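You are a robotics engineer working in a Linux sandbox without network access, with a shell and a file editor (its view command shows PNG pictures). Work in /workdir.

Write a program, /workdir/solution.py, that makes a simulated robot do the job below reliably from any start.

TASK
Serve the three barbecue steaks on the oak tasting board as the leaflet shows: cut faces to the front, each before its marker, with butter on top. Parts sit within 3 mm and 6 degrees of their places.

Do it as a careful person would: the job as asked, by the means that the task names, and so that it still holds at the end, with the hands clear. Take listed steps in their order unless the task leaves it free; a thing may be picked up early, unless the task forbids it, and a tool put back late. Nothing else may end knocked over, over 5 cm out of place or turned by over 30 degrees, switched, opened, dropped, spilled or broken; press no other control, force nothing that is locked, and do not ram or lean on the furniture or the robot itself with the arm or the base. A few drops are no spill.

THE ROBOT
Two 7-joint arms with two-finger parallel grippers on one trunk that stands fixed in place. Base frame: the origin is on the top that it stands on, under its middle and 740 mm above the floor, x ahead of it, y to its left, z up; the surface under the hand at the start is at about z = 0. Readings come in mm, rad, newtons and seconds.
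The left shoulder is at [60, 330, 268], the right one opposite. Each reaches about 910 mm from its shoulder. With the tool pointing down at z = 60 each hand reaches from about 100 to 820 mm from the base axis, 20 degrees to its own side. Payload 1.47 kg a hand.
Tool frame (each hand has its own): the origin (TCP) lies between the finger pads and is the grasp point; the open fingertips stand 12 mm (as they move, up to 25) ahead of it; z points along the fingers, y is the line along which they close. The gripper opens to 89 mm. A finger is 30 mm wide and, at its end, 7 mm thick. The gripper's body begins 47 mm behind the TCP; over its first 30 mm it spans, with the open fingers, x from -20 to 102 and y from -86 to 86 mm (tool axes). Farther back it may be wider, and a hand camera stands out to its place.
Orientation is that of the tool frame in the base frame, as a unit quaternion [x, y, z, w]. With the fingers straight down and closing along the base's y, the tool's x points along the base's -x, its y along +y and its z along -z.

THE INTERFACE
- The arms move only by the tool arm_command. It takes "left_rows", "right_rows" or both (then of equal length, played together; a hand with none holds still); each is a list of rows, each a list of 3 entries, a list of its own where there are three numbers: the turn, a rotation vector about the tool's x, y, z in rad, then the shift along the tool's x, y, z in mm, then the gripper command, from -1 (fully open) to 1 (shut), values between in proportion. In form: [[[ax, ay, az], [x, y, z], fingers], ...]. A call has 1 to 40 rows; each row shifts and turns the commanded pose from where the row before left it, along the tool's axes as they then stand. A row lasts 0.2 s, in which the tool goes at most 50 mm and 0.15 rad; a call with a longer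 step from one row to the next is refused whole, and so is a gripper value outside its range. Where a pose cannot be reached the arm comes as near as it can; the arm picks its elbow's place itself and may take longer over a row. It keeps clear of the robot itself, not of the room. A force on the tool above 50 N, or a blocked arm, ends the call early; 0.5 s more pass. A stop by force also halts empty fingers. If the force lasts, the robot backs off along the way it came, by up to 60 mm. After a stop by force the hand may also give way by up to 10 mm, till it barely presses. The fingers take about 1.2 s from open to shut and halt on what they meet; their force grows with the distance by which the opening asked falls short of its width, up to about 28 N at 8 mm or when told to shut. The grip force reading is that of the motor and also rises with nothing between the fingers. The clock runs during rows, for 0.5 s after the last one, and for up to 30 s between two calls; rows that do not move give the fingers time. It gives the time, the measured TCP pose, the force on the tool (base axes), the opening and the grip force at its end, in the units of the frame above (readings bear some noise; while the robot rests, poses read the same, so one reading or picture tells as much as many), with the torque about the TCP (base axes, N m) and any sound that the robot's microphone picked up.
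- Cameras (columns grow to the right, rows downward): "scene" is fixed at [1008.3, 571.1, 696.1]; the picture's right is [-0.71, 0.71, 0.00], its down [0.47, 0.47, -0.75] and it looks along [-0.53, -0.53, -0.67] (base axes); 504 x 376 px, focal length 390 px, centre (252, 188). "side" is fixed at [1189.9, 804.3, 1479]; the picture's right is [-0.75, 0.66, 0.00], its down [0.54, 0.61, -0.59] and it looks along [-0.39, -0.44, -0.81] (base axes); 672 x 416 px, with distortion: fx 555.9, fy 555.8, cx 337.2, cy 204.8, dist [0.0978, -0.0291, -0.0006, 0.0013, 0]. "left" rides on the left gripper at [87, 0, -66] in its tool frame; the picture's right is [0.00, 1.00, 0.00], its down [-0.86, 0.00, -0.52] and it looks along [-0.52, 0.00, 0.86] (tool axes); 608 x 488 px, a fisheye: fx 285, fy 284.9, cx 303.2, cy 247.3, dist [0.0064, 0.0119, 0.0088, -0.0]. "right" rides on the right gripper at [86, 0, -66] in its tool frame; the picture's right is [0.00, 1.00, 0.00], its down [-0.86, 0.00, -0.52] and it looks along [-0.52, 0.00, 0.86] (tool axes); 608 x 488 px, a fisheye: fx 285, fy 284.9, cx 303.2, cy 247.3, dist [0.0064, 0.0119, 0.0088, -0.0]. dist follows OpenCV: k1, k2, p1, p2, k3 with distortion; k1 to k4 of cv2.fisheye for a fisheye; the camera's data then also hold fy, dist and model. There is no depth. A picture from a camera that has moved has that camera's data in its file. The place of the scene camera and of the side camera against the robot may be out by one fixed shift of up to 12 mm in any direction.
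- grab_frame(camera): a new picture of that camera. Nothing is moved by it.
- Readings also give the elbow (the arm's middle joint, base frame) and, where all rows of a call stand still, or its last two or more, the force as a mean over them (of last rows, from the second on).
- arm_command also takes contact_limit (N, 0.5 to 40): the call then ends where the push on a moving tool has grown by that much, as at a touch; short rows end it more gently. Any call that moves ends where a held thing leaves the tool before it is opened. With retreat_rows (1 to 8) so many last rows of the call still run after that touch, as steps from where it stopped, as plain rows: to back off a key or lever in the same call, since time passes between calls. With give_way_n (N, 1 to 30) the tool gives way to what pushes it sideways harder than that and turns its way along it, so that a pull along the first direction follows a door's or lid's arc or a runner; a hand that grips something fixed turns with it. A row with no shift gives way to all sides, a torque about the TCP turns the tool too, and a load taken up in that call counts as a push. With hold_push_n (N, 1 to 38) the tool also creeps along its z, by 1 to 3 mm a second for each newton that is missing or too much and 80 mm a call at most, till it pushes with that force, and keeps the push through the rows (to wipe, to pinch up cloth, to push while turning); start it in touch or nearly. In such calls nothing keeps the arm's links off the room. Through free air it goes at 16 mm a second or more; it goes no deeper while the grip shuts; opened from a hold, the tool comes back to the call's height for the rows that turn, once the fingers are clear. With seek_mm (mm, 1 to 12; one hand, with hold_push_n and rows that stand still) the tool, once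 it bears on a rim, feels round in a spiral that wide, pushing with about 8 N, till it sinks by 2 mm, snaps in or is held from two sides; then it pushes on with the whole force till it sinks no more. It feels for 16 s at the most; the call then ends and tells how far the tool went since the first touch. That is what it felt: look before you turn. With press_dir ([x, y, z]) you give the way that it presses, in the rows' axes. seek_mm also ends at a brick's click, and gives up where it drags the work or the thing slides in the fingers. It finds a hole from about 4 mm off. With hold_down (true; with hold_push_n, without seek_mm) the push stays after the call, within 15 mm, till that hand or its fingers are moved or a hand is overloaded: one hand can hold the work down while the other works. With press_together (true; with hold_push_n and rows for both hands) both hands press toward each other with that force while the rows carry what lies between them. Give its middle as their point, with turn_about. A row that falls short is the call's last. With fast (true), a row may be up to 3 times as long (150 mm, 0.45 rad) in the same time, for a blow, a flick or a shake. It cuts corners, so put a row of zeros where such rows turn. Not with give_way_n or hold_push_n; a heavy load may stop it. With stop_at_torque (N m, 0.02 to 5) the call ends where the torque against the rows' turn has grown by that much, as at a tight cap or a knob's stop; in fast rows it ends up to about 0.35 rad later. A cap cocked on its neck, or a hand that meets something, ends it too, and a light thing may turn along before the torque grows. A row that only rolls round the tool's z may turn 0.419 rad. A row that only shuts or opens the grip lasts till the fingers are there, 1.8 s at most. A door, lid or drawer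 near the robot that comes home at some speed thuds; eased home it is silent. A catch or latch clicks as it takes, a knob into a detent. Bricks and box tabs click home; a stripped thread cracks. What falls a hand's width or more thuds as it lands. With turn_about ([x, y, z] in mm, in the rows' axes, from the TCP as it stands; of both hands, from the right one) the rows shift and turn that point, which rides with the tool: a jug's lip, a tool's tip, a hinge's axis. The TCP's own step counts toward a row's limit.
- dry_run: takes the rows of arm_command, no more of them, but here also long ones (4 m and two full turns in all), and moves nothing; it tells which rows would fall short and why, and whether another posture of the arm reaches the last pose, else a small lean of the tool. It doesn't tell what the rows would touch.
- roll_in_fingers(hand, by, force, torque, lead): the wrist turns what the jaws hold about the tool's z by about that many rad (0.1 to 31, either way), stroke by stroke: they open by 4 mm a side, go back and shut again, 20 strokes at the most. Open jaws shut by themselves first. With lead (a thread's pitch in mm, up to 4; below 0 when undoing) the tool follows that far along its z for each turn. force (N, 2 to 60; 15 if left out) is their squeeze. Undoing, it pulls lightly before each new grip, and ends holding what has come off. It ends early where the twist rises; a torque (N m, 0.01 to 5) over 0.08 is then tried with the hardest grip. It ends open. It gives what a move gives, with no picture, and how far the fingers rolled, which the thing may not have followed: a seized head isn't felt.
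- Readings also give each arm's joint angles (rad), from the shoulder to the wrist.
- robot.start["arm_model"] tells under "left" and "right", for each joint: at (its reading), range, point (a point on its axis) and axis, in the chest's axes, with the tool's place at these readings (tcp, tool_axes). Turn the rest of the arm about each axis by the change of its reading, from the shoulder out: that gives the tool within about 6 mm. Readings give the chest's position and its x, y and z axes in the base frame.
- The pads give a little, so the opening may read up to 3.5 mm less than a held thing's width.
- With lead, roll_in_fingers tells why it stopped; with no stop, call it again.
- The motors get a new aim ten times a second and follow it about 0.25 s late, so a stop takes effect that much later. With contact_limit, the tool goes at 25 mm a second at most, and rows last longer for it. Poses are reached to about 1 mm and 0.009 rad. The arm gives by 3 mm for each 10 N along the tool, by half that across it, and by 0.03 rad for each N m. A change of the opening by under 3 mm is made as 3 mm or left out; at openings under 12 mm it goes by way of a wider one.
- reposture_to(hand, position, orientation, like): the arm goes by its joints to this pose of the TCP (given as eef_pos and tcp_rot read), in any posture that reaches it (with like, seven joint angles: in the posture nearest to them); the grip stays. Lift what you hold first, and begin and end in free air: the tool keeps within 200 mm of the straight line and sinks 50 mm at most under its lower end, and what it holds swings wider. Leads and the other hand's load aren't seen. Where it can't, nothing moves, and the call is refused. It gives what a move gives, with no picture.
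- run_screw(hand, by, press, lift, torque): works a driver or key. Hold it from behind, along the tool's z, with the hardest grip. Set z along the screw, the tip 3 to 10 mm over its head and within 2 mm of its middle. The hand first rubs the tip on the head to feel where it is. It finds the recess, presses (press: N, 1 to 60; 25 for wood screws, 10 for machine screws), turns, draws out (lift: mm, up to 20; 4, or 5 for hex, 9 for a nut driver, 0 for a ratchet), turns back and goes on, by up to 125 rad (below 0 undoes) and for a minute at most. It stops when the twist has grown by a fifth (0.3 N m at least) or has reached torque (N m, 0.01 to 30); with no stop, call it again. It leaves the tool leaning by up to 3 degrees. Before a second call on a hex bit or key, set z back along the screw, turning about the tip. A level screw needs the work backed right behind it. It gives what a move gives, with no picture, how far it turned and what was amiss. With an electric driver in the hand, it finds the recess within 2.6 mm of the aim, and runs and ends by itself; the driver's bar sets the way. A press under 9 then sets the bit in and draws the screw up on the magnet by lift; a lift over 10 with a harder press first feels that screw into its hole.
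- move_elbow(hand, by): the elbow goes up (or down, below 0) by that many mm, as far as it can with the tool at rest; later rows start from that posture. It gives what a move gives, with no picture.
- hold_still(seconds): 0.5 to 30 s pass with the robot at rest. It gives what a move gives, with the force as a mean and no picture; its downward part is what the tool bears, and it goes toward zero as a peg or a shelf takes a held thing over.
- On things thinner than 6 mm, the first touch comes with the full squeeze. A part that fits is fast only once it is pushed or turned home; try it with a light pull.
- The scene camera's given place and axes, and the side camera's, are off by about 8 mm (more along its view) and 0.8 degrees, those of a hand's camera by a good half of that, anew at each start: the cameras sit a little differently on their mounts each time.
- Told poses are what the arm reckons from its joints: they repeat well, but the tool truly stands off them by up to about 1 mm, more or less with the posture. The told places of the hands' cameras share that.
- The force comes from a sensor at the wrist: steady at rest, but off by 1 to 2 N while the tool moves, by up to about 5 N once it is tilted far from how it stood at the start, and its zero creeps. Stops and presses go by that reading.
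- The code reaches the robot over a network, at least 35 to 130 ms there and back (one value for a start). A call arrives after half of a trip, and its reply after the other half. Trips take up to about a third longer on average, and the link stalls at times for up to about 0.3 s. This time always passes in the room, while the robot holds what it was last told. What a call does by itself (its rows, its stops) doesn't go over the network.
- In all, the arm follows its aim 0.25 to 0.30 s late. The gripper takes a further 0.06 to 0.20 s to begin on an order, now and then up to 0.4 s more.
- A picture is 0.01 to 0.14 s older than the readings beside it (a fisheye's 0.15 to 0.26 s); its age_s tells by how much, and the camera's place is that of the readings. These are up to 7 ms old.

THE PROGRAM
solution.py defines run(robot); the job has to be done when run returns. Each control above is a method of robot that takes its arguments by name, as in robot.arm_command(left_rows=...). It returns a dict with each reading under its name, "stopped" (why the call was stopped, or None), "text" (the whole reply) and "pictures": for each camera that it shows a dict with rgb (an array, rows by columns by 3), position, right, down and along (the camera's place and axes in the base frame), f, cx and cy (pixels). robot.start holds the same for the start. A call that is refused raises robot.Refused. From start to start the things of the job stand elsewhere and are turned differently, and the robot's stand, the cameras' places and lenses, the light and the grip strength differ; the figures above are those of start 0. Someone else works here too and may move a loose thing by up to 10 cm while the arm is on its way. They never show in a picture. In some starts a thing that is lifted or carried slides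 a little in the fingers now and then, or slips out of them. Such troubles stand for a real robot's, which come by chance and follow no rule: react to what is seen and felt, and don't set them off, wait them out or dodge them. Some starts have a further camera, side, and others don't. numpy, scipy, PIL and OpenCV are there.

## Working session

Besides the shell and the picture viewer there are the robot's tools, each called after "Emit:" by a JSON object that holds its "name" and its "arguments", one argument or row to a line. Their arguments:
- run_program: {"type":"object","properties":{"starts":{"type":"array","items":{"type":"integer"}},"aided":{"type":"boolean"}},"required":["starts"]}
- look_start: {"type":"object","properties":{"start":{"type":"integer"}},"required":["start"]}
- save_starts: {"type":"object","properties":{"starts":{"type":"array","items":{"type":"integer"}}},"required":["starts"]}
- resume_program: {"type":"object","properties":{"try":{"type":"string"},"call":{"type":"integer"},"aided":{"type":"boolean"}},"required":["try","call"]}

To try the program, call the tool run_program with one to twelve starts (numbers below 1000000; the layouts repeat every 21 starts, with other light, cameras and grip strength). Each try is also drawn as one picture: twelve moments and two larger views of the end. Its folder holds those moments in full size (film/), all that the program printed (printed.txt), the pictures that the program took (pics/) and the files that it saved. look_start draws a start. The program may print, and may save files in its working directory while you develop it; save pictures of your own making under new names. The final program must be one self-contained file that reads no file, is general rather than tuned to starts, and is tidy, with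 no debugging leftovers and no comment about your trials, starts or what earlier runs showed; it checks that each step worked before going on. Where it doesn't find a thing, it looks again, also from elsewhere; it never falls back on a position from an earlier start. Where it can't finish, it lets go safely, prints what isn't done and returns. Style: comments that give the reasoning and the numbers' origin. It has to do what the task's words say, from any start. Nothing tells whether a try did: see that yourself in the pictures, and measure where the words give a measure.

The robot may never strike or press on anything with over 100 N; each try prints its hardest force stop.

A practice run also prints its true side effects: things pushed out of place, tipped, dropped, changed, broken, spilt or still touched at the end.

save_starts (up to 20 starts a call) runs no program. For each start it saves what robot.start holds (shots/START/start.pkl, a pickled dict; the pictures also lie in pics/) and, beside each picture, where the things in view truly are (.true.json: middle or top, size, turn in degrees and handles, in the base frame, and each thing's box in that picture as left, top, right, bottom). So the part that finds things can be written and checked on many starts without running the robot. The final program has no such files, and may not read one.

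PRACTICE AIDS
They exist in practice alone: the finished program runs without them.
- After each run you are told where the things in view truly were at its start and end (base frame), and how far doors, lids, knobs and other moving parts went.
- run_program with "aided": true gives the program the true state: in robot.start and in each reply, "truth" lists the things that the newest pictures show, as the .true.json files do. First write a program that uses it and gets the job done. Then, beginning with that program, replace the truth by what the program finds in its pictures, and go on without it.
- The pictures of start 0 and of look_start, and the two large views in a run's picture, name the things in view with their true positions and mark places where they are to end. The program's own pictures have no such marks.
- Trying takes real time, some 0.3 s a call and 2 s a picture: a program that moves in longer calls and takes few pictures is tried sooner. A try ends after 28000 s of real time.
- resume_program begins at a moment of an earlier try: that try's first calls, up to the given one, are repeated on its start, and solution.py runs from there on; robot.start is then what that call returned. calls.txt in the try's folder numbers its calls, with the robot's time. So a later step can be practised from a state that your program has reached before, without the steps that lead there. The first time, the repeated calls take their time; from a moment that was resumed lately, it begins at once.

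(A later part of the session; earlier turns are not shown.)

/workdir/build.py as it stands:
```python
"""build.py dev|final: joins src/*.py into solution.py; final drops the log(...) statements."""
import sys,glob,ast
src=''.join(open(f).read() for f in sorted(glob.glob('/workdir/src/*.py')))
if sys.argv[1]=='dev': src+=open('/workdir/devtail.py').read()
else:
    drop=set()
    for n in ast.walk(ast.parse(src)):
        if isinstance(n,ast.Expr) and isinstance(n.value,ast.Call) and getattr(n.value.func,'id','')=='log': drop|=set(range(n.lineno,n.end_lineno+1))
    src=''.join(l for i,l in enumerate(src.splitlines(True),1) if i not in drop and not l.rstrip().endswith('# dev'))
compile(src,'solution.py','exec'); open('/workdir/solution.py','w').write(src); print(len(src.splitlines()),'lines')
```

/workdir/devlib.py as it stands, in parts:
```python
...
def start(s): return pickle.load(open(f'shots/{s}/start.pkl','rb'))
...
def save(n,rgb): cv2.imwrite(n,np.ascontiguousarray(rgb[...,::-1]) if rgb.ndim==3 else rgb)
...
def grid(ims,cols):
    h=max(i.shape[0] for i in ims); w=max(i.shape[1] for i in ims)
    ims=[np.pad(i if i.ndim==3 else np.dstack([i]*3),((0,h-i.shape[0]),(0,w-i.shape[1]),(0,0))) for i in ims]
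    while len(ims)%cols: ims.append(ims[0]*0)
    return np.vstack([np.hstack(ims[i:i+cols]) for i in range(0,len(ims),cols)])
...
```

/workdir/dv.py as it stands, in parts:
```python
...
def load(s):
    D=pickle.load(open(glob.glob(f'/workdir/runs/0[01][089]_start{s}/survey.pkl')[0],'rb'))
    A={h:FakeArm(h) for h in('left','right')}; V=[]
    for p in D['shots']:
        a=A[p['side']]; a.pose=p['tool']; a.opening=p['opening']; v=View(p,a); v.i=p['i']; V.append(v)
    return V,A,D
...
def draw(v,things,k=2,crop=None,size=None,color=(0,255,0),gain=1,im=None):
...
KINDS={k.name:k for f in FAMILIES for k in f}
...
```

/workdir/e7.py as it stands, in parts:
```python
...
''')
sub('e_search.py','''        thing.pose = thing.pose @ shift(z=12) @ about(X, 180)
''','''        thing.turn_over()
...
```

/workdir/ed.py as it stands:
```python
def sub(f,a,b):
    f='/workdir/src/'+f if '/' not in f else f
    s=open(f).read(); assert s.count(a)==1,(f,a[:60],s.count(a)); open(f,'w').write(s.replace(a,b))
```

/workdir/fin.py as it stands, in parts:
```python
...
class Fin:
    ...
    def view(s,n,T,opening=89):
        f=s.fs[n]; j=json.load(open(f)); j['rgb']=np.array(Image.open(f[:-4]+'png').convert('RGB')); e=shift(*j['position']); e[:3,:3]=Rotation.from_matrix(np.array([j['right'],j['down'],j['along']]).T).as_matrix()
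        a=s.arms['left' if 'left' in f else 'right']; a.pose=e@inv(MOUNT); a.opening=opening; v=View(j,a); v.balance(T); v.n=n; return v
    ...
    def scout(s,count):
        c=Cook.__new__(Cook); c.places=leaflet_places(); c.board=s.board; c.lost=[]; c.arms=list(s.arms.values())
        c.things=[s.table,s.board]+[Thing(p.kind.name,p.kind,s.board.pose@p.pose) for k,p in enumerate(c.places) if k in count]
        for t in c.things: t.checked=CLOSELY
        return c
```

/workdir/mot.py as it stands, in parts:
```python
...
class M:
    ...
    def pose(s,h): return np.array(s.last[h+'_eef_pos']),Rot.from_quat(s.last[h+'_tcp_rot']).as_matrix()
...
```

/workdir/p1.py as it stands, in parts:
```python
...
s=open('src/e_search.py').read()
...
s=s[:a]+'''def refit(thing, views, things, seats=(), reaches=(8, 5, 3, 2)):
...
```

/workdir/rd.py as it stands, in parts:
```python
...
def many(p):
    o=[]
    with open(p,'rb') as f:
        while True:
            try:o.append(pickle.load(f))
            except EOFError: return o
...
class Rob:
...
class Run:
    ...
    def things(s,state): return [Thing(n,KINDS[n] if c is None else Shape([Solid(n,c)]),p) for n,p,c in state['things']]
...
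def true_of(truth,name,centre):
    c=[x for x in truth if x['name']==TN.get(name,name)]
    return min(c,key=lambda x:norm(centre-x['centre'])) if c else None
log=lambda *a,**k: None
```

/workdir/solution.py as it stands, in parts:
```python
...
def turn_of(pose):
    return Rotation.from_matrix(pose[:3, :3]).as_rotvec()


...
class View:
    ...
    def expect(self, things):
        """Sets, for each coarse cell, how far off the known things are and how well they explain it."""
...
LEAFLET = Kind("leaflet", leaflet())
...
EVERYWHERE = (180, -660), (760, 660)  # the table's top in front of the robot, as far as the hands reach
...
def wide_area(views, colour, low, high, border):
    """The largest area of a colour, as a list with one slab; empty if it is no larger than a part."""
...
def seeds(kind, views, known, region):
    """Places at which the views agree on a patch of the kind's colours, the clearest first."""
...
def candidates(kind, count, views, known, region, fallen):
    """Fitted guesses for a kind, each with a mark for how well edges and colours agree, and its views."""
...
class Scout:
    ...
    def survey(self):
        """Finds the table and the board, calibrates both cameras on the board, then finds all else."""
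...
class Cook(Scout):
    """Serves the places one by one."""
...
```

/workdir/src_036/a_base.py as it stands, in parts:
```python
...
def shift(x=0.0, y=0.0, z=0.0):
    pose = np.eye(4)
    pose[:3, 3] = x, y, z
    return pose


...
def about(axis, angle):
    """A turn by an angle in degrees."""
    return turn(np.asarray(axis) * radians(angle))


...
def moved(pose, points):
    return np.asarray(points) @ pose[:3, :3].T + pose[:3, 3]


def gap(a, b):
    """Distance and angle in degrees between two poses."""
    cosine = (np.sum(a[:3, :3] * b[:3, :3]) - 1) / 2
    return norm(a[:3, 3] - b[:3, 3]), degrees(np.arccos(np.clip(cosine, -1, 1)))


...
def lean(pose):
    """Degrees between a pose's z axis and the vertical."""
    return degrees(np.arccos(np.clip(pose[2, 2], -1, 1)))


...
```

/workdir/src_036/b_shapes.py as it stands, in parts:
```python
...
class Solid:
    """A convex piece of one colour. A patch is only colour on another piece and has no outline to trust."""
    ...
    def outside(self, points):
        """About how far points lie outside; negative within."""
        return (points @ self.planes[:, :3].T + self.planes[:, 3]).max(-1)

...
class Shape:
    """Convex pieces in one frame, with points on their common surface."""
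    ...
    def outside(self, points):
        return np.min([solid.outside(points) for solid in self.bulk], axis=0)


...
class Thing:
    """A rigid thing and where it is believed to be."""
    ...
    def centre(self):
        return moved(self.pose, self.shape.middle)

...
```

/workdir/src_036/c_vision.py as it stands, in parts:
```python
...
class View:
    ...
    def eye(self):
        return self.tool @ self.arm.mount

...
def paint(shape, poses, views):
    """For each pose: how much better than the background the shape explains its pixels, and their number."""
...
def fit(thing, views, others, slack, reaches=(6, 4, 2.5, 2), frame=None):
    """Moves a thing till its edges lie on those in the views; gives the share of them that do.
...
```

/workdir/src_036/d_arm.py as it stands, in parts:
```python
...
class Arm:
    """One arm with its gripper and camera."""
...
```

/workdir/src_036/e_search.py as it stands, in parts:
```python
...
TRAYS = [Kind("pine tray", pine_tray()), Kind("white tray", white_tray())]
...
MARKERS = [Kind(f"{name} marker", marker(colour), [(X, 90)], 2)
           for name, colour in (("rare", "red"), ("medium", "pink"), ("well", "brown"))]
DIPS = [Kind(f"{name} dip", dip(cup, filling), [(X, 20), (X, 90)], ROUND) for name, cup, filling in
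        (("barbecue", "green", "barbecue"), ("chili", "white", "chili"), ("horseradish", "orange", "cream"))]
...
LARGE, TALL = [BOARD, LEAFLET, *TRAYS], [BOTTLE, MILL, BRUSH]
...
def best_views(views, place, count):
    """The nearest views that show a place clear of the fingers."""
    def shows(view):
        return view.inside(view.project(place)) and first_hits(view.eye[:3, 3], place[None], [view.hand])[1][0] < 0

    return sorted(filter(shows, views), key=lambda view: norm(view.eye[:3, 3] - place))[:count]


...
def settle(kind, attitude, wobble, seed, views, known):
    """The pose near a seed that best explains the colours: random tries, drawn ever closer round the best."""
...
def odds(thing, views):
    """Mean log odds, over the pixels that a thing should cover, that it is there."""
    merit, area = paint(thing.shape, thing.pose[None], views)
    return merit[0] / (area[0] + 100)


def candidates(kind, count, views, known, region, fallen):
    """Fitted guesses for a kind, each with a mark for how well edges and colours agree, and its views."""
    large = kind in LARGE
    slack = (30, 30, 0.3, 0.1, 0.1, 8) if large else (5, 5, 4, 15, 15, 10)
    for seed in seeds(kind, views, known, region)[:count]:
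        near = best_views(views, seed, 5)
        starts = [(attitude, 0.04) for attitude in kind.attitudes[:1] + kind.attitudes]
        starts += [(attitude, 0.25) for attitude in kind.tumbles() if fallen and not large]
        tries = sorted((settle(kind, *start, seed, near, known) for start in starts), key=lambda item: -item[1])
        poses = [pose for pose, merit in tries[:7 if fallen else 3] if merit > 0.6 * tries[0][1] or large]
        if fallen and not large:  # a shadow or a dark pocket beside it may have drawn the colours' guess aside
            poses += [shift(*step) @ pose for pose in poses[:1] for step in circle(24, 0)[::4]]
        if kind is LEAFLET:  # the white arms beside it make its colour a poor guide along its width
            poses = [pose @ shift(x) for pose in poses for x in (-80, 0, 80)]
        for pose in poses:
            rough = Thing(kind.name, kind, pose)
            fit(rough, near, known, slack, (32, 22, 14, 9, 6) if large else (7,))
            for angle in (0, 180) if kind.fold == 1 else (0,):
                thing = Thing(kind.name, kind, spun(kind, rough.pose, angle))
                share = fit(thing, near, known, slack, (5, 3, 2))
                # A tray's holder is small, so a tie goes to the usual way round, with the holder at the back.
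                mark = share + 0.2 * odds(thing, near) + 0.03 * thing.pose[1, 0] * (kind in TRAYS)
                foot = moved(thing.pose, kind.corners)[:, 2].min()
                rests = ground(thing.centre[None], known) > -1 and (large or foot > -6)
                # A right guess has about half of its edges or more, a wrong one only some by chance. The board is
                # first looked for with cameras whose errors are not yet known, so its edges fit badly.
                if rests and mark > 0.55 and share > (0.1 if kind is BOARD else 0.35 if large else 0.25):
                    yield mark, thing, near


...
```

```bash
cd /workdir && export OMP_NUM_THREADS=1 OPENBLAS_NUM_THREADS=1 && python build.py dev && cat >> solution.py <<'E'
def _only_survey(s): s.survey()
Cook.work = _only_survey
E
```

```text
2214 lines
```

Emit:
{"name": "run_program", "arguments": {
  "starts": [370],
  "aided": true
}}

```text
start 370: the program ran to its end; ended at 100 s after 62 calls; force stops 0; side effects: none; picture: runs/039_start370/film.png
truly, at the start (base frame, mm): oak tasting board middle [535.0, -3.0, 11.0], turned 94.0 degrees; cast iron dish middle [512.0, -400.0, 18.0], turned 90.0 degrees; rare steak middle [550.0, 320.0, 24.0], turned 90.0 degrees; herb butter round middle [675.0, 221.0, 16.0], turned -124.0 degrees; rare marker middle [415.0, -240.0, 43.0], turned 90.0 degrees; barbecue sauce dip middle [641.0, -323.0, 25.0], turned -73.0 degrees; cast iron dish middle [512.0, -320.0, 18.0], turned 90.0 degrees; medium steak middle [550.0, 400.0, 24.0], turned 90.0 degrees; herb butter round middle [450.0, 352.0, 16.0], turned 101.0 degrees; medium marker middle [415.0, -400.0, 43.0], turned 90.0 degrees; chili flakes dip middle [644.0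, -249.0, 25.0], turned 80.0 degrees; cast iron dish middle [512.0, -240.0, 18.0], turned 90.0 degrees; well done steak middle [550.0, 240.0, 24.0], turned 90.0 degrees; herb butter round middle [354.0, 302.0, 7.0], turned -20.0 degrees; well done marker middle [415.0, -320.0, 43.0], turned 90.0 degrees; horseradish dip middle [600.0, -475.0, 16.0], turned 91.0 degrees
truly, at the end (base frame, mm): oak tasting board middle [535.0, -3.0, 11.0], turned 94.0 degrees; cast iron dish middle [512.0, -400.0, 18.0], turned 90.0 degrees; rare steak middle [550.0, 320.0, 24.0], turned 90.0 degrees; herb butter round middle [675.0, 221.0, 16.0], turned -124.0 degrees; rare marker middle [415.0, -240.0, 43.0], turned 90.0 degrees; barbecue sauce dip middle [641.0, -323.0, 25.0], turned -73.0 degrees; cast iron dish middle [512.0, -320.0, 18.0], turned 90.0 degrees; medium steak middle [550.0, 400.0, 24.0], turned 90.0 degrees; herb butter round middle [450.0, 352.0, 16.0], turned 101.0 degrees; medium marker middle [415.0, -400.0, 43.0], turned 90.0 degrees; chili flakes dip middle [644.0, -249.0, 25.0], turned 80.0 degrees; cast iron dish middle [512.0, -240.0, 18.0], turned 90.0 degrees; well done steak middle [550.0, 240.0, 24.0], turned 90.0 degrees; herb butter round middle [354.0, 302.0, 7.0], turned -20.0 degrees; well done marker middle [415.0, -320.0, 43.0], turned 90.0 degrees; horseradish dip middle [600.0, -475.0, 16.0], turned 91.0 degrees
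real 103s cpu 55s sim 100s calls 62 pics 16
```

```bash
cd /workdir && export OMP_NUM_THREADS=1 OPENBLAS_NUM_THREADS=1 && cp v/solution_036.txt solution.py && cat runs/039_start370/log.txt | sed 's/), /)\n/g' | cut -c1-120; cat > t76.py <<'E'
from fin import *
F=Fin('038_start370',(535,-3,94))
V=[F.view(n,[F.table]) for n in F.ns[:16]]
for v in V: v.expect([])
T=wide_area(V[:8],'table',-30,0,0)+[F.board]
for v in V: v.expect(T)
T+=wide_area(V,'cloth',0,60,18)
for v in V: v.expect(T)
print([s.round().tolist() for s in seeds(LEAFLET,V,T,EVERYWHERE)[:8]])
for rep in range(5):
    c=sorted(candidates(LEAFLET,4,V,T,EVERYWHERE,False),key=lambda g:-g[0])
    print(rep,[(round(m,2),t.pose[:2,3].round().tolist(),round(degrees(turn_of(t.pose)[2]))) for m,t,n in c[:6]],flush=True)
E
time python t76.py
```

```text
62 100s find found=[pine tray@([530.3 -319.1 0.0][-0.1 0.0 89.8])
white tray@([529.4 320.6 0.6][-0.0 0.1 90.1])
dish@([512.0 -239.5 8.6][0.0 -0.0 89.9])
dish@([511.9 -399.3 8.9][-0.0 -0.0 89.9])
dish@([512.1 -319.5 8.8][0.0 -0.0 89.8])
medium steak@([549.8 400.2 9.3][0.0 -0.0 90.0])
rare steak@([549.9 320.3 9.4][0.0 -0.0 89.8])
well steak@([550.3 240.8 9.5][0.0 -0.0 89.5])
butter@([675.2 222.0 9.4][0.0 0.0 80.8])
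butter@([449.0 352.4 9.4][0.0 0.0 -164.8])
butter@([352.9 302.3 0.0][-0.0 0.0 -134.9])
bottle@([395.7 224.3 9.5][0.0 0.0 45.6])
mill@([359.6 363.8 22.1][69.3 -72.0 -70.2])
brush@([424.6 401.1 9.0][0.3 0.3 -101.7])
horseradish dip@([600.3 -474.3 0.0][-0.0 0.0 -117.5])
chili dip@([643.8 -248.4 8.8][-0.0 0.0 135.8])
barbecue dip@([640.8 -321.9 8.9][-0.0 0.0 -5.2])
medium marker@([414.9 -398.3 10.7][0.1 -0.1 89.9])
rare marker@([413.4 -238.8 11.7][1.1 1.3 89.8])
well marker@([229.6 131.6 6.8][6.1 7.3 90.0])] lost=[leaflet] views=[#0, #1, #2, #3, #4, #5, #6, #7, #8, #9, #10, #11, #
[[180.0, 0.0, 226.0], [456.0, 312.0, 6.0], [624.0, 336.0, 6.0], [336.0, 408.0, 226.0], [600.0, -264.0, 6.0]]
0 [(np.float64(0.82), [280.0, 17.0], 89)]
1 []
2 []
3 []
4 []
real	0m17.672s
user	0m17.188s
sys	0m0.215s
```

```bash
cd /workdir && export OMP_NUM_THREADS=1 OPENBLAS_NUM_THREADS=1 && for d in runs/*/log.txt; do s=${d#*_start}; s=${s%/log.txt}; l=$(grep -m1 -o "leaflet@([^)]*)" $d); echo "$((s%21)) $l"; done | sort -n | awk '!a[$1]++ || $2==""' | tr '\n' ';'; echo; cat > t77.py <<'E'
from rd import *
R=Run('039_start370'); e=[e for e in R.E if e['tag']=='find'][0]
T=[t for t in R.things(e['state']) if t.name in('table','board','cloth')]; V=[R.view(i) for i in e['views']]
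for v in V: v.expect(T)
S=seeds(LEAFLET,V,T,EVERYWHERE); print(S[:4]); near=best_views(V,S[0],5); print([V.index(v) for v in near])
true=Thing('leaflet',LEAFLET,shift(279.6,16.7,2)@about(Z,88.9)); print('true',paint(LEAFLET,true.pose[None],near),fit(true,near,T,(30,30,.3,.1,.1,8),(5,3,2)),odds(true,near))
G=[]
for k in range(6):
    p,m=settle(LEAFLET,np.eye(4),.04,S[0],near,T); o=[]
    for x in(-80,0,80):
        t=Thing('l',LEAFLET,p@shift(x)); fit(t,near,T,(30,30,.3,.1,.1,8),(32,22,14,9,6)); sh=fit(t,near,T,(30,30,.3,.1,.1,8),(5,3,2)); o.append((t.pose[:2,3].round().tolist(),round(degrees(turn_of(t.pose)[2])),round(float(sh),2)))
    print(p[:2,3].round(),round(degrees(turn_of(p)[2])),round(m),o); G.append(Thing('l',LEAFLET,p))
save('v/l370.png',grid([cv2.resize(draw(v,[true],1,im=draw(v,G[:3],1,color=(255,0,0))),(500,401)) for v in near],3))
E
time python t77.py
```

```text
0 ;0 ;0 ;1 ;2 ;3 ;4 ;5 ;6 ;7 ;8 ;9 ;10 ;11 ;12 ;13 ;13 ;14 ;15 ;16 ;17 ;18 ;19 ;20 ;
[array([180. , -24. , 226.4]), array([624., 336.,   6.]), array([456., 312.,   6.]), array([336. , 408. , 226.4])]
[]
true (array([0.]), array([0.])) 0 0.0
[205. -67.] 91 0 [([207.0, -147.0], 91, 0.0), ([205.0, -67.0], 91, 0.0), ([203.0, 13.0], 91, 0.0)]
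[188. -12.] 87 0 [([184.0, -92.0], 87, 0.0), ([188.0, -12.0], 87, 0.0), ([193.0, 68.0], 87, 0.0)]
[284. -46.] 101 0 [([299.0, -124.0], 101, 0.0), ([284.0, -46.0], 101, 0.0), ([268.0, 33.0], 101, 0.0)]
[366.  32.] 98 0 [([377.0, -47.0], 98, 0.0), ([366.0, 32.0], 98, 0.0), ([355.0, 111.0], 98, 0.0)]
[360.  49.] 88 0 [([356.0, -31.0], 88, 0.0), ([360.0, 49.0], 88, 0.0), ([363.0, 129.0], 88, 0.0)]
[287.  62.] 78 0 [([271.0, -16.0], 78, 0.0), ([287.0, 62.0], 78, 0.0), ([303.0, 140.0], 78, 0.0)]Traceback (most recent call last):
  File "/workdir/t77.py", line 13, in <module>
    save('v/l370.png',grid([cv2.resize(draw(v,[true],1,im=draw(v,G[:3],1,color=(255,0,0))),(500,401)) for v in near],3))
                      ~~~~^^^^^^^^^^^^^^^^^^^^^^^^^^^^^^^^^^^^^^^^^^^^^^^^^^^^^^^^^^^^^^^^^^^^^^^^^^^^^^^^^^^^^^^^^^^^^
  File "/workdir/devlib.py", line 43, in grid
    h=max(i.shape[0] for i in ims); w=max(i.shape[1] for i in ims)
ValueError: max() iterable argument is empty

real	0m1.831s
user	0m1.652s
sys	0m0.153s
```

View /workdir/v/l370.png

```text
The path /workdir/v/l370.png does not exist. Please provide a valid path.
```

```bash
cd /workdir && export OMP_NUM_THREADS=1 OPENBLAS_NUM_THREADS=1 && grep -h -o "leaflet@(\[[^)]*" runs/0[23]*/log.txt | awk '{print $1,$2,$5}' | sed 's/leaflet@(\[//' | sort -n | awk 'NR%5==1' | tr '\n' ';'; echo; cat > t78.py <<'E'
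from fin import *
F=Fin('038_start370',(535,-3,94))
K=[Thing(n,KINDS[n] if c is None else Shape([Solid(n,c)]),p) for n,p,c in pickle.load(open('v/k370.pkl','rb'))]
c=F.scout(range(11)); c.things=K[:3]+[t for t in K[3:] if t.shape in [LEAFLET,*TRAYS,*TALL,*DIPS]]+c.things[2:]; c.board=c.things[1]
T=c.things; k=MARKERS[2]
def pen(t): return {o.name:round(float(np.mean(o.outside(moved(t.pose,t.shape.skin))<-1)),2) for o in T if np.mean(o.outside(moved(t.pose,t.shape.skin))<-1)>0.02}
for ks,ctr in (((106,107,108),(300,110)),((115,116,117,118),(455,115))):
    V=[F.view(F.ns[i],T) for i in ks]
    for v in V: v.expect(T)
    ctr=np.array(ctr)
    for rep in range(2):
        C=sorted(candidates(k,13,V,T,(ctr-200,ctr+200),True),key=lambda g:-g[0])
        for m,t,n in C[:3]: print(ks[0],round(m,2),'odds',round(odds(t,n),2),len(n),t.centre.round(),round(lean(t.pose)),pen(t),flush=True)
V=[F.view(F.ns[i],T) for i in (123,124,125)]
for v in V: v.expect(T)
ctr=np.array([535,-95]); C=sorted(candidates(k,6,V,T,(ctr-40,ctr+40),True),key=lambda g:-g[0])
for m,t,n in C[:5]: print('round',round(m,2),'odds',round(odds(t,n),2),len(n),t.centre.round(),round(lean(t.pose)),pen(t),flush=True)
if C: save('v/m370.png',grid([draw(v,[C[0][1]],3,C[0][1],400) for v in V],3))
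E
time python t78.py
```

```text
254.3 -20.4 98.8];272.5 1.1 89.4];275.5 18.8 87.5];277.6 -22.6 90.6];279.2 22.4 87.5];282.2 23.8 88.7];293.0 14.1 82.3];297.6 -46.8 89.2];
106 0.75 odds 1.72 3 [517. -86.  21.] 113 {'board': 0.48, 'dish': 0.08}
106 0.7 odds 1.98 3 [530. -81.  37.] 105 {'board': 0.14, 'dish': 0.02}
106 0.65 odds 1.96 3 [532.   1.  22.] 91 {'board': 0.43}
106 0.69 odds 2.14 3 [529. -81.  36.] 119 {'board': 0.21}
106 0.69 odds 2.07 3 [532. -80.  38.] 106 {'board': 0.12, 'dish': 0.04}
106 0.66 odds 1.91 3 [518. -87.  21.] 99 {'board': 0.47, 'dish': 0.19, 'rare steak': 0.06}
115 0.68 odds 2.13 4 [532. -83.  20.] 90 {'board': 0.56, 'dish': 0.19}
115 0.67 odds 2.02 4 [531. -81.  31.] 118 {'board': 0.27}
115 0.63 odds 1.9 4 [526.  -8.  27.] 112 {'board': 0.3}
115 0.68 odds 1.75 4 [533. -85.  30.] 83 {'board': 0.11, 'dish': 0.11}
115 0.67 odds 2.11 4 [533. -83.  21.] 91 {'board': 0.5, 'dish': 0.19}
115 0.61 odds 1.6 4 [537.  -6.  23.] 91 {'board': 0.3, 'dish': 0.09, 'medium steak': 0.02}
real	0m26.623s
user	0m26.221s
sys	0m0.147s
```

```bash
cd /workdir && export OMP_NUM_THREADS=1 OPENBLAS_NUM_THREADS=1 && sed -n 160,203p src/b_shapes.py; grep -n "def board" -A12 src/b_shapes.py; grep -n "def dish" -A5 src/b_shapes.py; cat > t79.py <<'E'
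from rd import *
rows=[]
for d in sorted(glob.glob('runs/0[23]*/events.pkl')):
    for e in many(d):
        if e['tag']=='examine' and 'odds' in e and 'marks' in e:
            n,p=e['thing']; t=Thing(n,KINDS[n],p); x=true_of(e['truth'],n,t.centre) if e['truth'] else None
            err=norm(t.centre-x['centre']) if x else -1; o=np.mean(e['odds']); m=max(e['marks'])
            rows.append((n,m-.2*o,o,m,err,d.split('/')[1],e['call'],lean(p)))
print(len(rows))
for n in KINDS:
    r=[x for x in rows if x[0]==n and x[3]>(.25 if KINDS[n] in TALL else .35)]
    if r: print(n,len(r),'share pct',np.percentile([x[1] for x in r],[1,5,50]).round(2),'odds',np.percentile([x[2] for x in r],[5,50,95]).round(1))
for x in sorted([x for x in rows if x[3]>.35 and KINDS[x[0]] not in TALL],key=lambda x:x[1])[:32]: print(x[0],f'share {x[1]:.2f} odds {x[2]:.1f} err {x[4]:.0f} lean {x[7]:.0f}',x[5],x[6])
E
time python t79.py
```

```text
    return np.sqrt(55 ** 2 - (opening / 2 - 9) ** 2) - 30


BOARD_TOP = 22
COLUMNS = (-122, -42, 38)
# Rims of the board's pockets, as they lie in its top; the front of the board is toward -y.
RIMS = [rim for x in COLUMNS for rim in (oblong(59.6, 93.6, BOARD_TOP, 0, x, 12),
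                                         oblong(25.3, 5.3, BOARD_TOP, 0, x, 86), circle(37.7, BOARD_TOP, x, -74))]
RIMS += [oblong(57.7, 33.6, BOARD_TOP, 0, 124, 72), circle(43.6, BOARD_TOP, 124, 0), circle(13.6, BOARD_TOP, 124, -68)]


class Shape:
    """Convex pieces in one frame, with points on their common surface."""

    def __init__(self, solids, rims=()):
        self.solids, self.rims = solids, rims
        self.bulk = [solid for solid in solids if not solid.patch]
        self.corners = np.vstack([solid.corners for solid in self.bulk])
        self.low, self.high = self.corners.min(0), self.corners.max(0)
        self.middle = (self.low + self.high) / 2
        self.radius = norm(self.corners - self.middle, axis=1).max()
        self.spacing = max(2.5, self.radius / 7)
        self.skin, self.normals, self.colours = self.sample(self.spacing)

    def sample(self, spacing):
        """Points on the surface with their normals and colours."""
        points = [solid.skin(spacing) for solid in self.bulk]
        normals = np.vstack([solid.planes[(p @ solid.planes[:, :3].T + solid.planes[:, 3]).argmax(1), :3]
                             for solid, p in zip(self.bulk, points)])
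        colours = np.repeat([solid.colour for solid in self.bulk], [len(p) for p in points])
        points = np.vstack(points)
        for solid in self.solids:
            if solid.patch:
                colours[solid.outside(points) < 0.3] = solid.colour
        bare = self.outside(points + 0.2 * normals) > 0
        return points[bare], normals[bare], colours[bare]

    def outside(self, points):
        return np.min([solid.outside(points) for solid in self.bulk], axis=0)


UNSEEN, CLOSELY, FROM_ROUND = range(3)


237:def board():
238-    return [block("oak", (-165, 165), (-105, 105), (0, BOARD_TOP))]
239-
240-
241-def pine_tray():
242-    return [block("pine", (-119.4, 119.4), (-149.5, 149.5), (0, 8.8)),
243-            block("pine", (-110, 110), (103.3, 126.7), (8.8, 25))]
244-
245-
246-def white_tray():
247-    return [block("tray", (-119.4, 119.4), (-149.5, 149.5), (0, 8.8)), block("tray", (64, 96), (89, 121), (8.8, 35))]
248-
249-
89:def dish():
90-    return [Solid("iron", oblong(52.4, 86.2, 0, 4.5), oblong(56.1, 89.9, 1.2, 5.8), oblong(57.7, 91.5, 3.9, 5.8),
91-                  oblong(57.7, 91.5, 17.4, 5.8), oblong(56.6, 90.4, 17.9, 5.3))]
92-
93-
94-def steak(core):
1580
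dish 233 share pct [0.43 0.45 0.72] odds [1.6 2.2 2.7]
rare steak 100 share pct [0.34 0.43 0.58] odds [1.1 1.5 2.3]
medium steak 75 share pct [0.42 0.45 0.58] odds [1.  1.6 2.1]
well steak 83 share pct [0.37 0.4  0.5 ] odds [0.9 1.5 2.3]
butter 222 share pct [0.62 0.64 0.75] odds [0.8 1.9 2.5]
bottle 111 share pct [0.37 0.43 0.49] odds [0.5 0.9 1.4]
mill 213 share pct [0.23 0.28 0.47] odds [-0.5  1.7  2.2]
brush 87 share pct [0.47 0.51 0.61] odds [0.1 1.7 2.6]
barbecue dip 60 share pct [0.39 0.44 0.54] odds [0.2 0.8 1.1]
chili dip 62 share pct [0.42 0.44 0.59] odds [0.9 1.2 1.8]
horseradish dip 62 share pct [0.46 0.51 0.64] odds [1.1 1.6 2. ]
rare marker 90 share pct [0.56 0.66 0.73] odds [1.2 1.7 2.1]
medium marker 82 share pct [0.52 0.58 0.7 ] odds [1.3 1.9 2.3]
well marker 93 share pct [0.52 0.58 0.66] odds [-0.1  1.2  1.8]
rare steak share 0.34 odds 1.2 err 1 lean 0 031_start320 2243
rare steak share 0.34 odds 1.4 err 0 lean 0 031_start320 1772
well steak share 0.35 odds 1.1 err 2 lean 0 025_start52 259
barbecue dip share 0.36 odds 0.7 err 1 lean 0 026_start42 73
well steak share 0.37 odds 1.2 err 1 lean 0 031_start314 389
well steak share 0.38 odds 0.8 err 1 lean 0 025_start51 258
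well steak share 0.39 odds 1.2 err 1 lean 0 030_start320 331
well steak share 0.40 odds 1.4 err 1 lean 0 025_start53 253
rare steak share 0.40 odds 1.2 err 1 lean 0 031_start314 299
medium steak share 0.41 odds 1.1 err 1 lean 0 027_start36 327
barbecue dip share 0.41 odds 0.3 err 1 lean 1 031_start314 541
well steak share 0.41 odds 1.2 err 1 lean 0 032_start320 815
well steak share 0.41 odds 2.1 err 1 lean 0 031_start314 259
well steak share 0.41 odds 1.4 err 1 lean 0 032_start312 819
well steak share 0.41 odds 1.0 err 1 lean 0 027_start36 357
rare steak share 0.41 odds 1.3 err 1 lean 0 031_start320 295
barbecue dip share 0.42 odds 0.7 err 1 lean 1 025_start56 624
chili dip share 0.42 odds 0.9 err 0 lean 0 025_start56 630
well steak share 0.42 odds 1.5 err 1 lean 0 027_start29 273
rare steak share 0.42 odds 0.7 err 1 lean 0 025_start51 193
chili dip share 0.42 odds 1.2 err 1 lean 90 025_start60 728
well steak share 0.43 odds 1.4 err 1 lean 0 032_start312 276
medium steak share 0.43 odds 1.0 err 1 lean 4 022_start224 287
dish share 0.43 odds 2.0 err 1 lean 0 034_start347 265
dish share 0.43 odds 2.0 err 1 lean 0 034_start347 429
well steak share 0.43 odds 1.3 err 1 lean 0 032_start312 858
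well steak share 0.43 odds 1.2 err 1 lean 0 032_start320 793
rare steak share 0.43 odds 0.8 err 2 lean 2 023_start226 605
well steak share 0.43 odds 1.1 err 1 lean 0 031_start320 438
dish share 0.43 odds 2.0 err 1 lean 0 034_start347 350
chili dip share 0.43 odds 1.2 err 1 lean 0 025_start52 497
well steak share 0.43 odds 1.7 err 1 lean 0 025_start60 270
real	0m1.757s
user	0m1.601s
sys	0m0.148s
```

```bash
cd /workdir && export OMP_NUM_THREADS=1 OPENBLAS_NUM_THREADS=1 && cat > t80.py <<'E'
from rd import *
def first(p,n):
    with open(p,'rb') as f: return [pickle.load(f) for _ in range(n)]
def survey(d):
    R=Run.__new__(Run); R.start=pickle.load(open(d+'/start.pkl','rb'))
    with open(d+'/events.pkl','rb') as f:
        while (e:=pickle.load(f))['tag']!='find': pass
    R.P=first(d+'/views.pkl',max(e['views'])+1); R.arms={h:Arm(Rob(R.start),h) for h in('left','right')}
    for h in R.arms: R.arms[h].mount=e['state']['mounts'][h]
    A=R.things(e['state']); T=[t for t in A if t.name in('table','board','cloth')]; V=[R.view(i) for i in e['views']]
    for v in V: v.expect(T)
    return V,T,next((t for t in A if t.name=='leaflet'),None),A
def dirs():
    seen={}
    for d in sorted(glob.glob('runs/0[23]*/events.pkl'))[::-1]:
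        d=d[:-11]; s=int(d.split('start')[1])
        if s not in seen and ' find ' in open(d+'/log.txt').read(): seen[s]=d
    return list(seen.values())
if __name__=='__main__':
    D=dirs(); print(len(D))
    for d in D[:30]:
        V,T,L,_=survey(d); S=seeds(LEAFLET,V,T,EVERYWHERE)[:4]
        print(d[5:],L and L.pose[:2,3].round(),[(s.round().astype(int).tolist(),len(best_views(V,s,5)),len(best_views(V,s*[1,1,0],5))) for s in S if s[0]<330 and abs(s[1])<300],flush=True)
E
time python t80.py
```

```text
35
039_start370 None [([180, -24, 226], 0, 5)]
035_start347 [300. -49.] [([180, 0, 226], 3, 5)]
032_start331 [278. -23.] [([180, -12, 226], 3, 5)]
032_start325 [281.  21.] [([180, 36, 226], 2, 5)]
032_start320 [294. -58.] [([180, -24, 226], 3, 5)]
032_start312 [268. -15.] [([180, -24, 226], 3, 5)]
031_start316 [274.  16.] [([180, 36, 226], 3, 5)]
031_start314 [276. -10.] [([180, 0, 226], 2, 5)]
027_start59 [291.  15.] [([180, 12, 226], 2, 5)]
027_start36 [254. -20.] [([252, -24, 226], 4, 5)]
027_start35 [278. -32.] [([180, 24, 226], 2, 5)]
027_start33 [281.   9.] [([228, 36, 226], 4, 5)]
027_start29 [275.  13.] [([180, -36, 226], 3, 5)]
027_start25 [282.  24.] [([180, 12, 226], 2, 5)]
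026_start49 [276.  34.] [([180, 12, 226], 2, 5)]
026_start47 [293. -55.] [([180, 0, 226], 2, 5)]
026_start45 [297. -37.] [([180, 0, 226], 1, 5)]
026_start42 [273.  17.] [([180, 12, 226], 2, 5)]
025_start61 [272.   1.] [([180, 36, 226], 3, 5)]
025_start60 [266. -16.] [([180, -12, 226], 3, 5)]
025_start58 [279. -29.] [([180, -24, 226], 3, 5)]
025_start56 [281. -32.] [([180, 12, 226], 3, 5)]
025_start55 [279.  16.] [([180, -12, 226], 2, 5)]
025_start53 [300. -49.] [([180, -36, 226], 2, 5)]
025_start52 [274.  21.] [([180, 12, 226], 2, 5)]
025_start51 [287.   8.] [([180, 12, 226], 2, 5)]
024_start38 [293.  14.] [([180, 36, 226], 3, 5)]
024_start31 [281.  21.] [([180, 60, 226], 3, 5)]
023_start229 [273.   1.] [([180, 24, 226], 3, 5), ([192, -180, 6], 5, 5)]
023_start226 [277. -22.] [([180, -12, 226], 2, 5)]
real	0m16.163s
user	0m15.821s
sys	0m0.304s
```

```bash
cd /workdir && export OMP_NUM_THREADS=1 OPENBLAS_NUM_THREADS=1 && python - <<'E'
from ed import sub
sub('e_search.py','''        near = best_views(views, seed, 5)
''','''        near = best_views(views, seed * [1, 1, kind is not LEAFLET], 5)  # the leaflet's top is out of most views
''')
E
cat > t81.py <<'E'
from t80 import *
for d in dirs()[:1]*3+dirs():
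    V,T,L,_=survey(d); o=[]
    ref=L.pose if L else shift(279.6,16.7,2)@about(Z,88.9)
    for rep in range(2):
        c=sorted(candidates(LEAFLET,1,V,T,EVERYWHERE,False),key=lambda g:-g[0])
        o.append(f"{c[0][0]:.2f} off {gap(c[0][1].pose,ref)[0]:.0f} hits {sum(gap(t.pose,ref)[0]<15 for m,t,n in c)}/{len(c)}" if c else 'NONE')
    print(d[5:],' | '.join(o),flush=True)
E
time python t81.py
```

```text
039_start370 0.76 off 2 hits 3/4 | 0.76 off 2 hits 4/4
039_start370 0.76 off 2 hits 4/4 | 0.76 off 2 hits 2/4
039_start370 0.76 off 2 hits 3/4 | 0.76 off 2 hits 2/4
039_start370 0.76 off 2 hits 3/4 | 0.76 off 2 hits 4/4
035_start347 0.90 off 3 hits 2/4 | 0.90 off 3 hits 2/5
032_start331 0.88 off 5 hits 2/5 | 0.88 off 5 hits 2/4
032_start325 0.71 off 3 hits 2/4 | 0.71 off 4 hits 2/6
032_start320 NONE | NONE
032_start312 0.92 off 2 hits 2/4 | 0.92 off 2 hits 2/4
031_start316 0.79 off 3 hits 3/3 | 0.79 off 3 hits 1/1
031_start314 0.87 off 1 hits 4/6 | 0.87 off 1 hits 2/6
027_start59 0.77 off 3 hits 1/1 | NONE
027_start36 0.90 off 0 hits 4/6 | 0.90 off 0 hits 4/6
027_start35 0.93 off 1 hits 2/5 | 0.93 off 1 hits 2/4
027_start33 0.88 off 2 hits 2/5 | 0.88 off 3 hits 4/6
027_start29 0.82 off 2 hits 2/4 | 0.82 off 2 hits 2/4
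027_start25 0.86 off 3 hits 2/6 | 0.87 off 3 hits 2/4
026_start49 NONE | NONE
026_start47 0.78 off 5 hits 2/6 | 0.78 off 5 hits 2/6
026_start45 0.62 off 5 hits 1/1 | NONE
026_start42 0.88 off 2 hits 4/6 | 0.88 off 2 hits 4/6
025_start61 0.78 off 2 hits 2/4 | 0.78 off 2 hits 3/4
025_start60 0.95 off 2 hits 2/4 | 0.95 off 2 hits 2/5
025_start58 0.79 off 2 hits 2/4 | 0.80 off 2 hits 2/2
025_start56 0.94 off 3 hits 2/5 | 0.94 off 3 hits 2/5
025_start55 NONE | NONE
025_start53 0.82 off 2 hits 2/4 | 0.81 off 2 hits 2/4
025_start52 0.79 off 3 hits 2/3 | 0.79 off 3 hits 2/2
025_start51 0.87 off 2 hits 4/5 | 0.87 off 2 hits 3/4
024_start38 0.76 off 1 hits 1/1 | NONE
024_start31 0.76 off 4 hits 1/2 | 0.76 off 4 hits 1/3
023_start229 0.79 off 3 hits 3/6 | 0.79 off 3 hits 2/6
023_start226 0.85 off 3 hits 2/5 | 0.85 off 3 hits 2/6
022_start224 0.87 off 4 hits 2/3 | 0.87 off 4 hits 2/4
022_start223 0.78 off 2 hits 1/2 | 0.78 off 2 hits 2/4
021_start221 NONE | NONE
021_start220 0.64 off 2 hits 3/3 | 0.64 off 2 hits 2/2
020_start9 0.86 off 3 hits 4/6 | 0.86 off 3 hits 4/6
real	1m37.622s
user	1m37.394s
sys	0m0.172s
```

```bash
cd /workdir && export OMP_NUM_THREADS=1 OPENBLAS_NUM_THREADS=1 && cat > t82.py <<'E'
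from t80 import *
SL=(30,30,.3,.1,.1,8)
for d in [x for x in dirs() if int(x.split('start')[1]) in (370,320,49,55,221,59,45,38,220,325)]:
    V,T,L,_=survey(d); ref=L.pose if L else shift(279.6,16.7,2)@about(Z,88.9); s=seeds(LEAFLET,V,T,EVERYWHERE)[0]; o=[]
    for name,near in (('top',best_views(V,s,5)),('foot',best_views(V,s*[1,1,0],5)),('mid',best_views(V,s*[1,1,.6],5)),('mid8',best_views(V,s*[1,1,.6],8)),('all',V)):
        t=Thing('l',LEAFLET,ref); sh=fit(t,near,T,SL,(5,3,2)); st=[settle(LEAFLET,np.eye(4),.04,s,near,T)[0] for _ in range(2)]
        o.append(f"{name}{len(near)} {sh:.2f}/{odds(t,near):.1f} "+','.join(f"{(inv(ref)@p)[0,3]:.0f}:{(inv(ref)@p)[1,3]:.0f}:{gap(p,ref)[1]:.0f}" for p in st))
    print(d[9:],' | '.join(o),flush=True)
E
time python t82.py
```

```text
start370 top0 0.00/0.0 -85:73:3,-31:91:2 | foot5 0.63/0.6 -43:-22:8,-47:-13:10 | mid5 0.62/0.9 0:-4:2,2:0:3 | mid86 0.61/0.9 7:-0:1,5:0:1 | all16 0.66/0.7 5:2:1,3:4:0
start325 top2 0.54/1.3 4:6:5,9:-1:4 | foot5 0.57/0.6 -46:-15:8,5:4:0 | mid5 0.55/1.1 5:2:1,2:3:0 | mid86 0.57/1.1 6:3:2,2:3:2 | all16 0.55/0.8 -44:-11:8,7:5:3
start320 top3 0.69/1.0 16:4:2,18:6:3 | foot5 0.63/0.6 13:86:0,12:72:4 | mid5 0.58/0.9 15:4:0,4:4:2 | mid85 0.58/0.9 15:4:1,14:2:1 | all16 0.63/0.7 0:7:5,16:4:0
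start59 top2 0.67/1.0 -4:5:8,17:1:4 | foot5 0.68/0.3 9:88:24,43:101:45 | mid5 0.60/0.9 10:6:1,6:2:3 | mid85 0.60/0.9 -1:13:4,13:4:1 | all16 0.65/0.6 7:5:0,1:16:1
start49 top2 0.65/0.9 15:0:0,10:2:0 | foot5 0.67/0.1 1:124:33,-5:121:32 | mid4 0.60/0.6 10:0:1,12:-1:1 | mid84 0.60/0.6 30:36:13,10:3:1 | all16 0.66/0.3 -0:124:31,6:138:26
start45 top1 0.80/1.5 7:4:2,12:3:2 | foot5 0.57/0.2 39:67:20,-76:18:14 | mid4 0.52/1.0 8:-5:1,5:3:1 | mid84 0.52/1.0 8:1:1,3:-1:0 | all16 0.52/0.6 1:5:2,6:7:2
start55 top2 0.66/1.2 2:-4:3,10:9:1 | foot5 0.61/0.4 -27:100:28,2:121:31 | mid5 0.59/0.8 5:-6:2,3:-5:3 | mid85 0.59/0.8 17:55:23,8:-4:0 | all16 0.61/0.5 13:123:32,-22:132:30
start38 top3 0.69/1.1 10:11:3,19:6:3 | foot5 0.69/0.4 2:99:25,0:108:24 | mid5 0.69/0.9 4:7:1,16:5:1 | mid85 0.69/0.9 5:5:3,14:5:1 | all16 0.71/0.6 11:7:2,9:8:2
start221 top2 0.66/1.1 9:11:4,8:11:1 | foot5 0.65/0.1 14:80:18,70:150:30 | mid4 0.59/0.8 8:89:1,6:6:1 | mid84 0.59/0.8 4:9:3,7:-2:0 | all16 0.65/0.5 1:8:1,7:13:1
start220 top2 0.57/1.1 10:10:2,9:1:3 | foot5 0.53/0.5 127:32:12,125:28:8 | mid4 0.61/1.1 4:0:2,4:3:0 | mid84 0.61/1.1 4:1:1,11:4:0 | all16 0.64/0.6 21:39:9,-3:55:7
real	0m17.722s
user	0m17.564s
sys	0m0.144s
```

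```bash
cd /workdir && export OMP_NUM_THREADS=1 OPENBLAS_NUM_THREADS=1 && python - <<'E'
from ed import sub
sub('e_search.py','''    for seed in seeds(kind, views, known, region)[:count]:
        near = best_views(views, seed * [1, 1, kind is not LEAFLET], 5)  # the leaflet's top is out of most views
''','''    places = seeds(kind, views, known, region)[:count]
    if kind is LEAFLET:  # few views, if any, show its top, so those of its middle are tried as well
        places += [place * [1, 1, 0.6] for place in places]
    for seed in places:
        near = best_views(views, seed, 5)
''')
E
time python t81.py
```

```text
039_start370 0.89 off 4 hits 2/2 | 0.89 off 4 hits 2/2
039_start370 0.88 off 4 hits 2/2 | 0.89 off 4 hits 2/2
039_start370 0.89 off 4 hits 2/2 | 0.88 off 4 hits 2/2
039_start370 0.88 off 4 hits 2/2 | 0.89 off 4 hits 2/2
035_start347 0.86 off 2 hits 8/8 | 0.86 off 2 hits 8/8
032_start331 0.89 off 5 hits 4/6 | 0.89 off 5 hits 4/6
032_start325 0.85 off 4 hits 7/7 | 0.85 off 4 hits 5/5
032_start320 0.87 off 0 hits 5/5 | 0.87 off 0 hits 6/7
032_start312 1.00 off 0 hits 4/10 | 1.00 off 0 hits 4/10
031_start316 0.89 off 3 hits 4/6 | 0.89 off 3 hits 4/5
031_start314 0.99 off 0 hits 5/8 | 0.99 off 0 hits 4/8
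027_start59 0.86 off 0 hits 4/8 | 0.86 off 0 hits 4/6
027_start36 0.95 off 0 hits 6/8 | 0.95 off 0 hits 7/9
027_start35 0.92 off 2 hits 5/6 | 0.92 off 2 hits 4/4
027_start33 1.03 off 0 hits 4/4 | 1.03 off 0 hits 4/4
027_start29 0.93 off 2 hits 4/6 | 0.93 off 2 hits 4/7
027_start25 0.92 off 0 hits 3/7 | 0.93 off 0 hits 4/6
026_start49 0.82 off 0 hits 4/6 | 0.82 off 0 hits 5/7
026_start47 0.80 off 0 hits 5/6 | 0.80 off 0 hits 5/6
026_start45 1.12 off 0 hits 5/10 | 1.12 off 0 hits 5/9
026_start42 0.96 off 0 hits 7/8 | 0.96 off 0 hits 8/8
025_start61 0.93 off 0 hits 4/6 | 0.93 off 0 hits 4/5
025_start60 0.86 off 0 hits 4/8 | 0.86 off 0 hits 4/8
025_start58 0.87 off 0 hits 4/6 | 0.87 off 0 hits 4/5
025_start56 1.04 off 1 hits 8/12 | 1.04 off 1 hits 5/10
025_start55 0.89 off 0 hits 4/8 | 0.89 off 0 hits 4/8
025_start53 0.93 off 2 hits 7/7 | 0.93 off 2 hits 8/8
025_start52 0.78 off 4 hits 6/8 | 0.78 off 4 hits 6/9
025_start51 0.98 off 3 hits 6/8 | 0.98 off 3 hits 4/8
024_start38 0.88 off 1 hits 7/7 | 0.88 off 1 hits 8/8
024_start31 0.82 off 1 hits 7/8 | 0.82 off 1 hits 6/8
023_start229 0.91 off 0 hits 8/8 | 0.91 off 0 hits 8/8
023_start226 0.95 off 0 hits 4/7 | 0.95 off 0 hits 6/8
022_start224 0.98 off 0 hits 5/9 | 0.98 off 0 hits 4/10
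022_start223 0.95 off 4 hits 5/9 | 0.95 off 4 hits 5/8
021_start221 0.88 off 0 hits 4/8 | 0.88 off 0 hits 3/6
021_start220 0.90 off 2 hits 8/8 | 0.89 off 2 hits 8/8
020_start9 0.98 off 4 hits 5/7 | 0.98 off 4 hits 4/8
real	2m27.889s
user	2m27.473s
sys	0m0.252s
```

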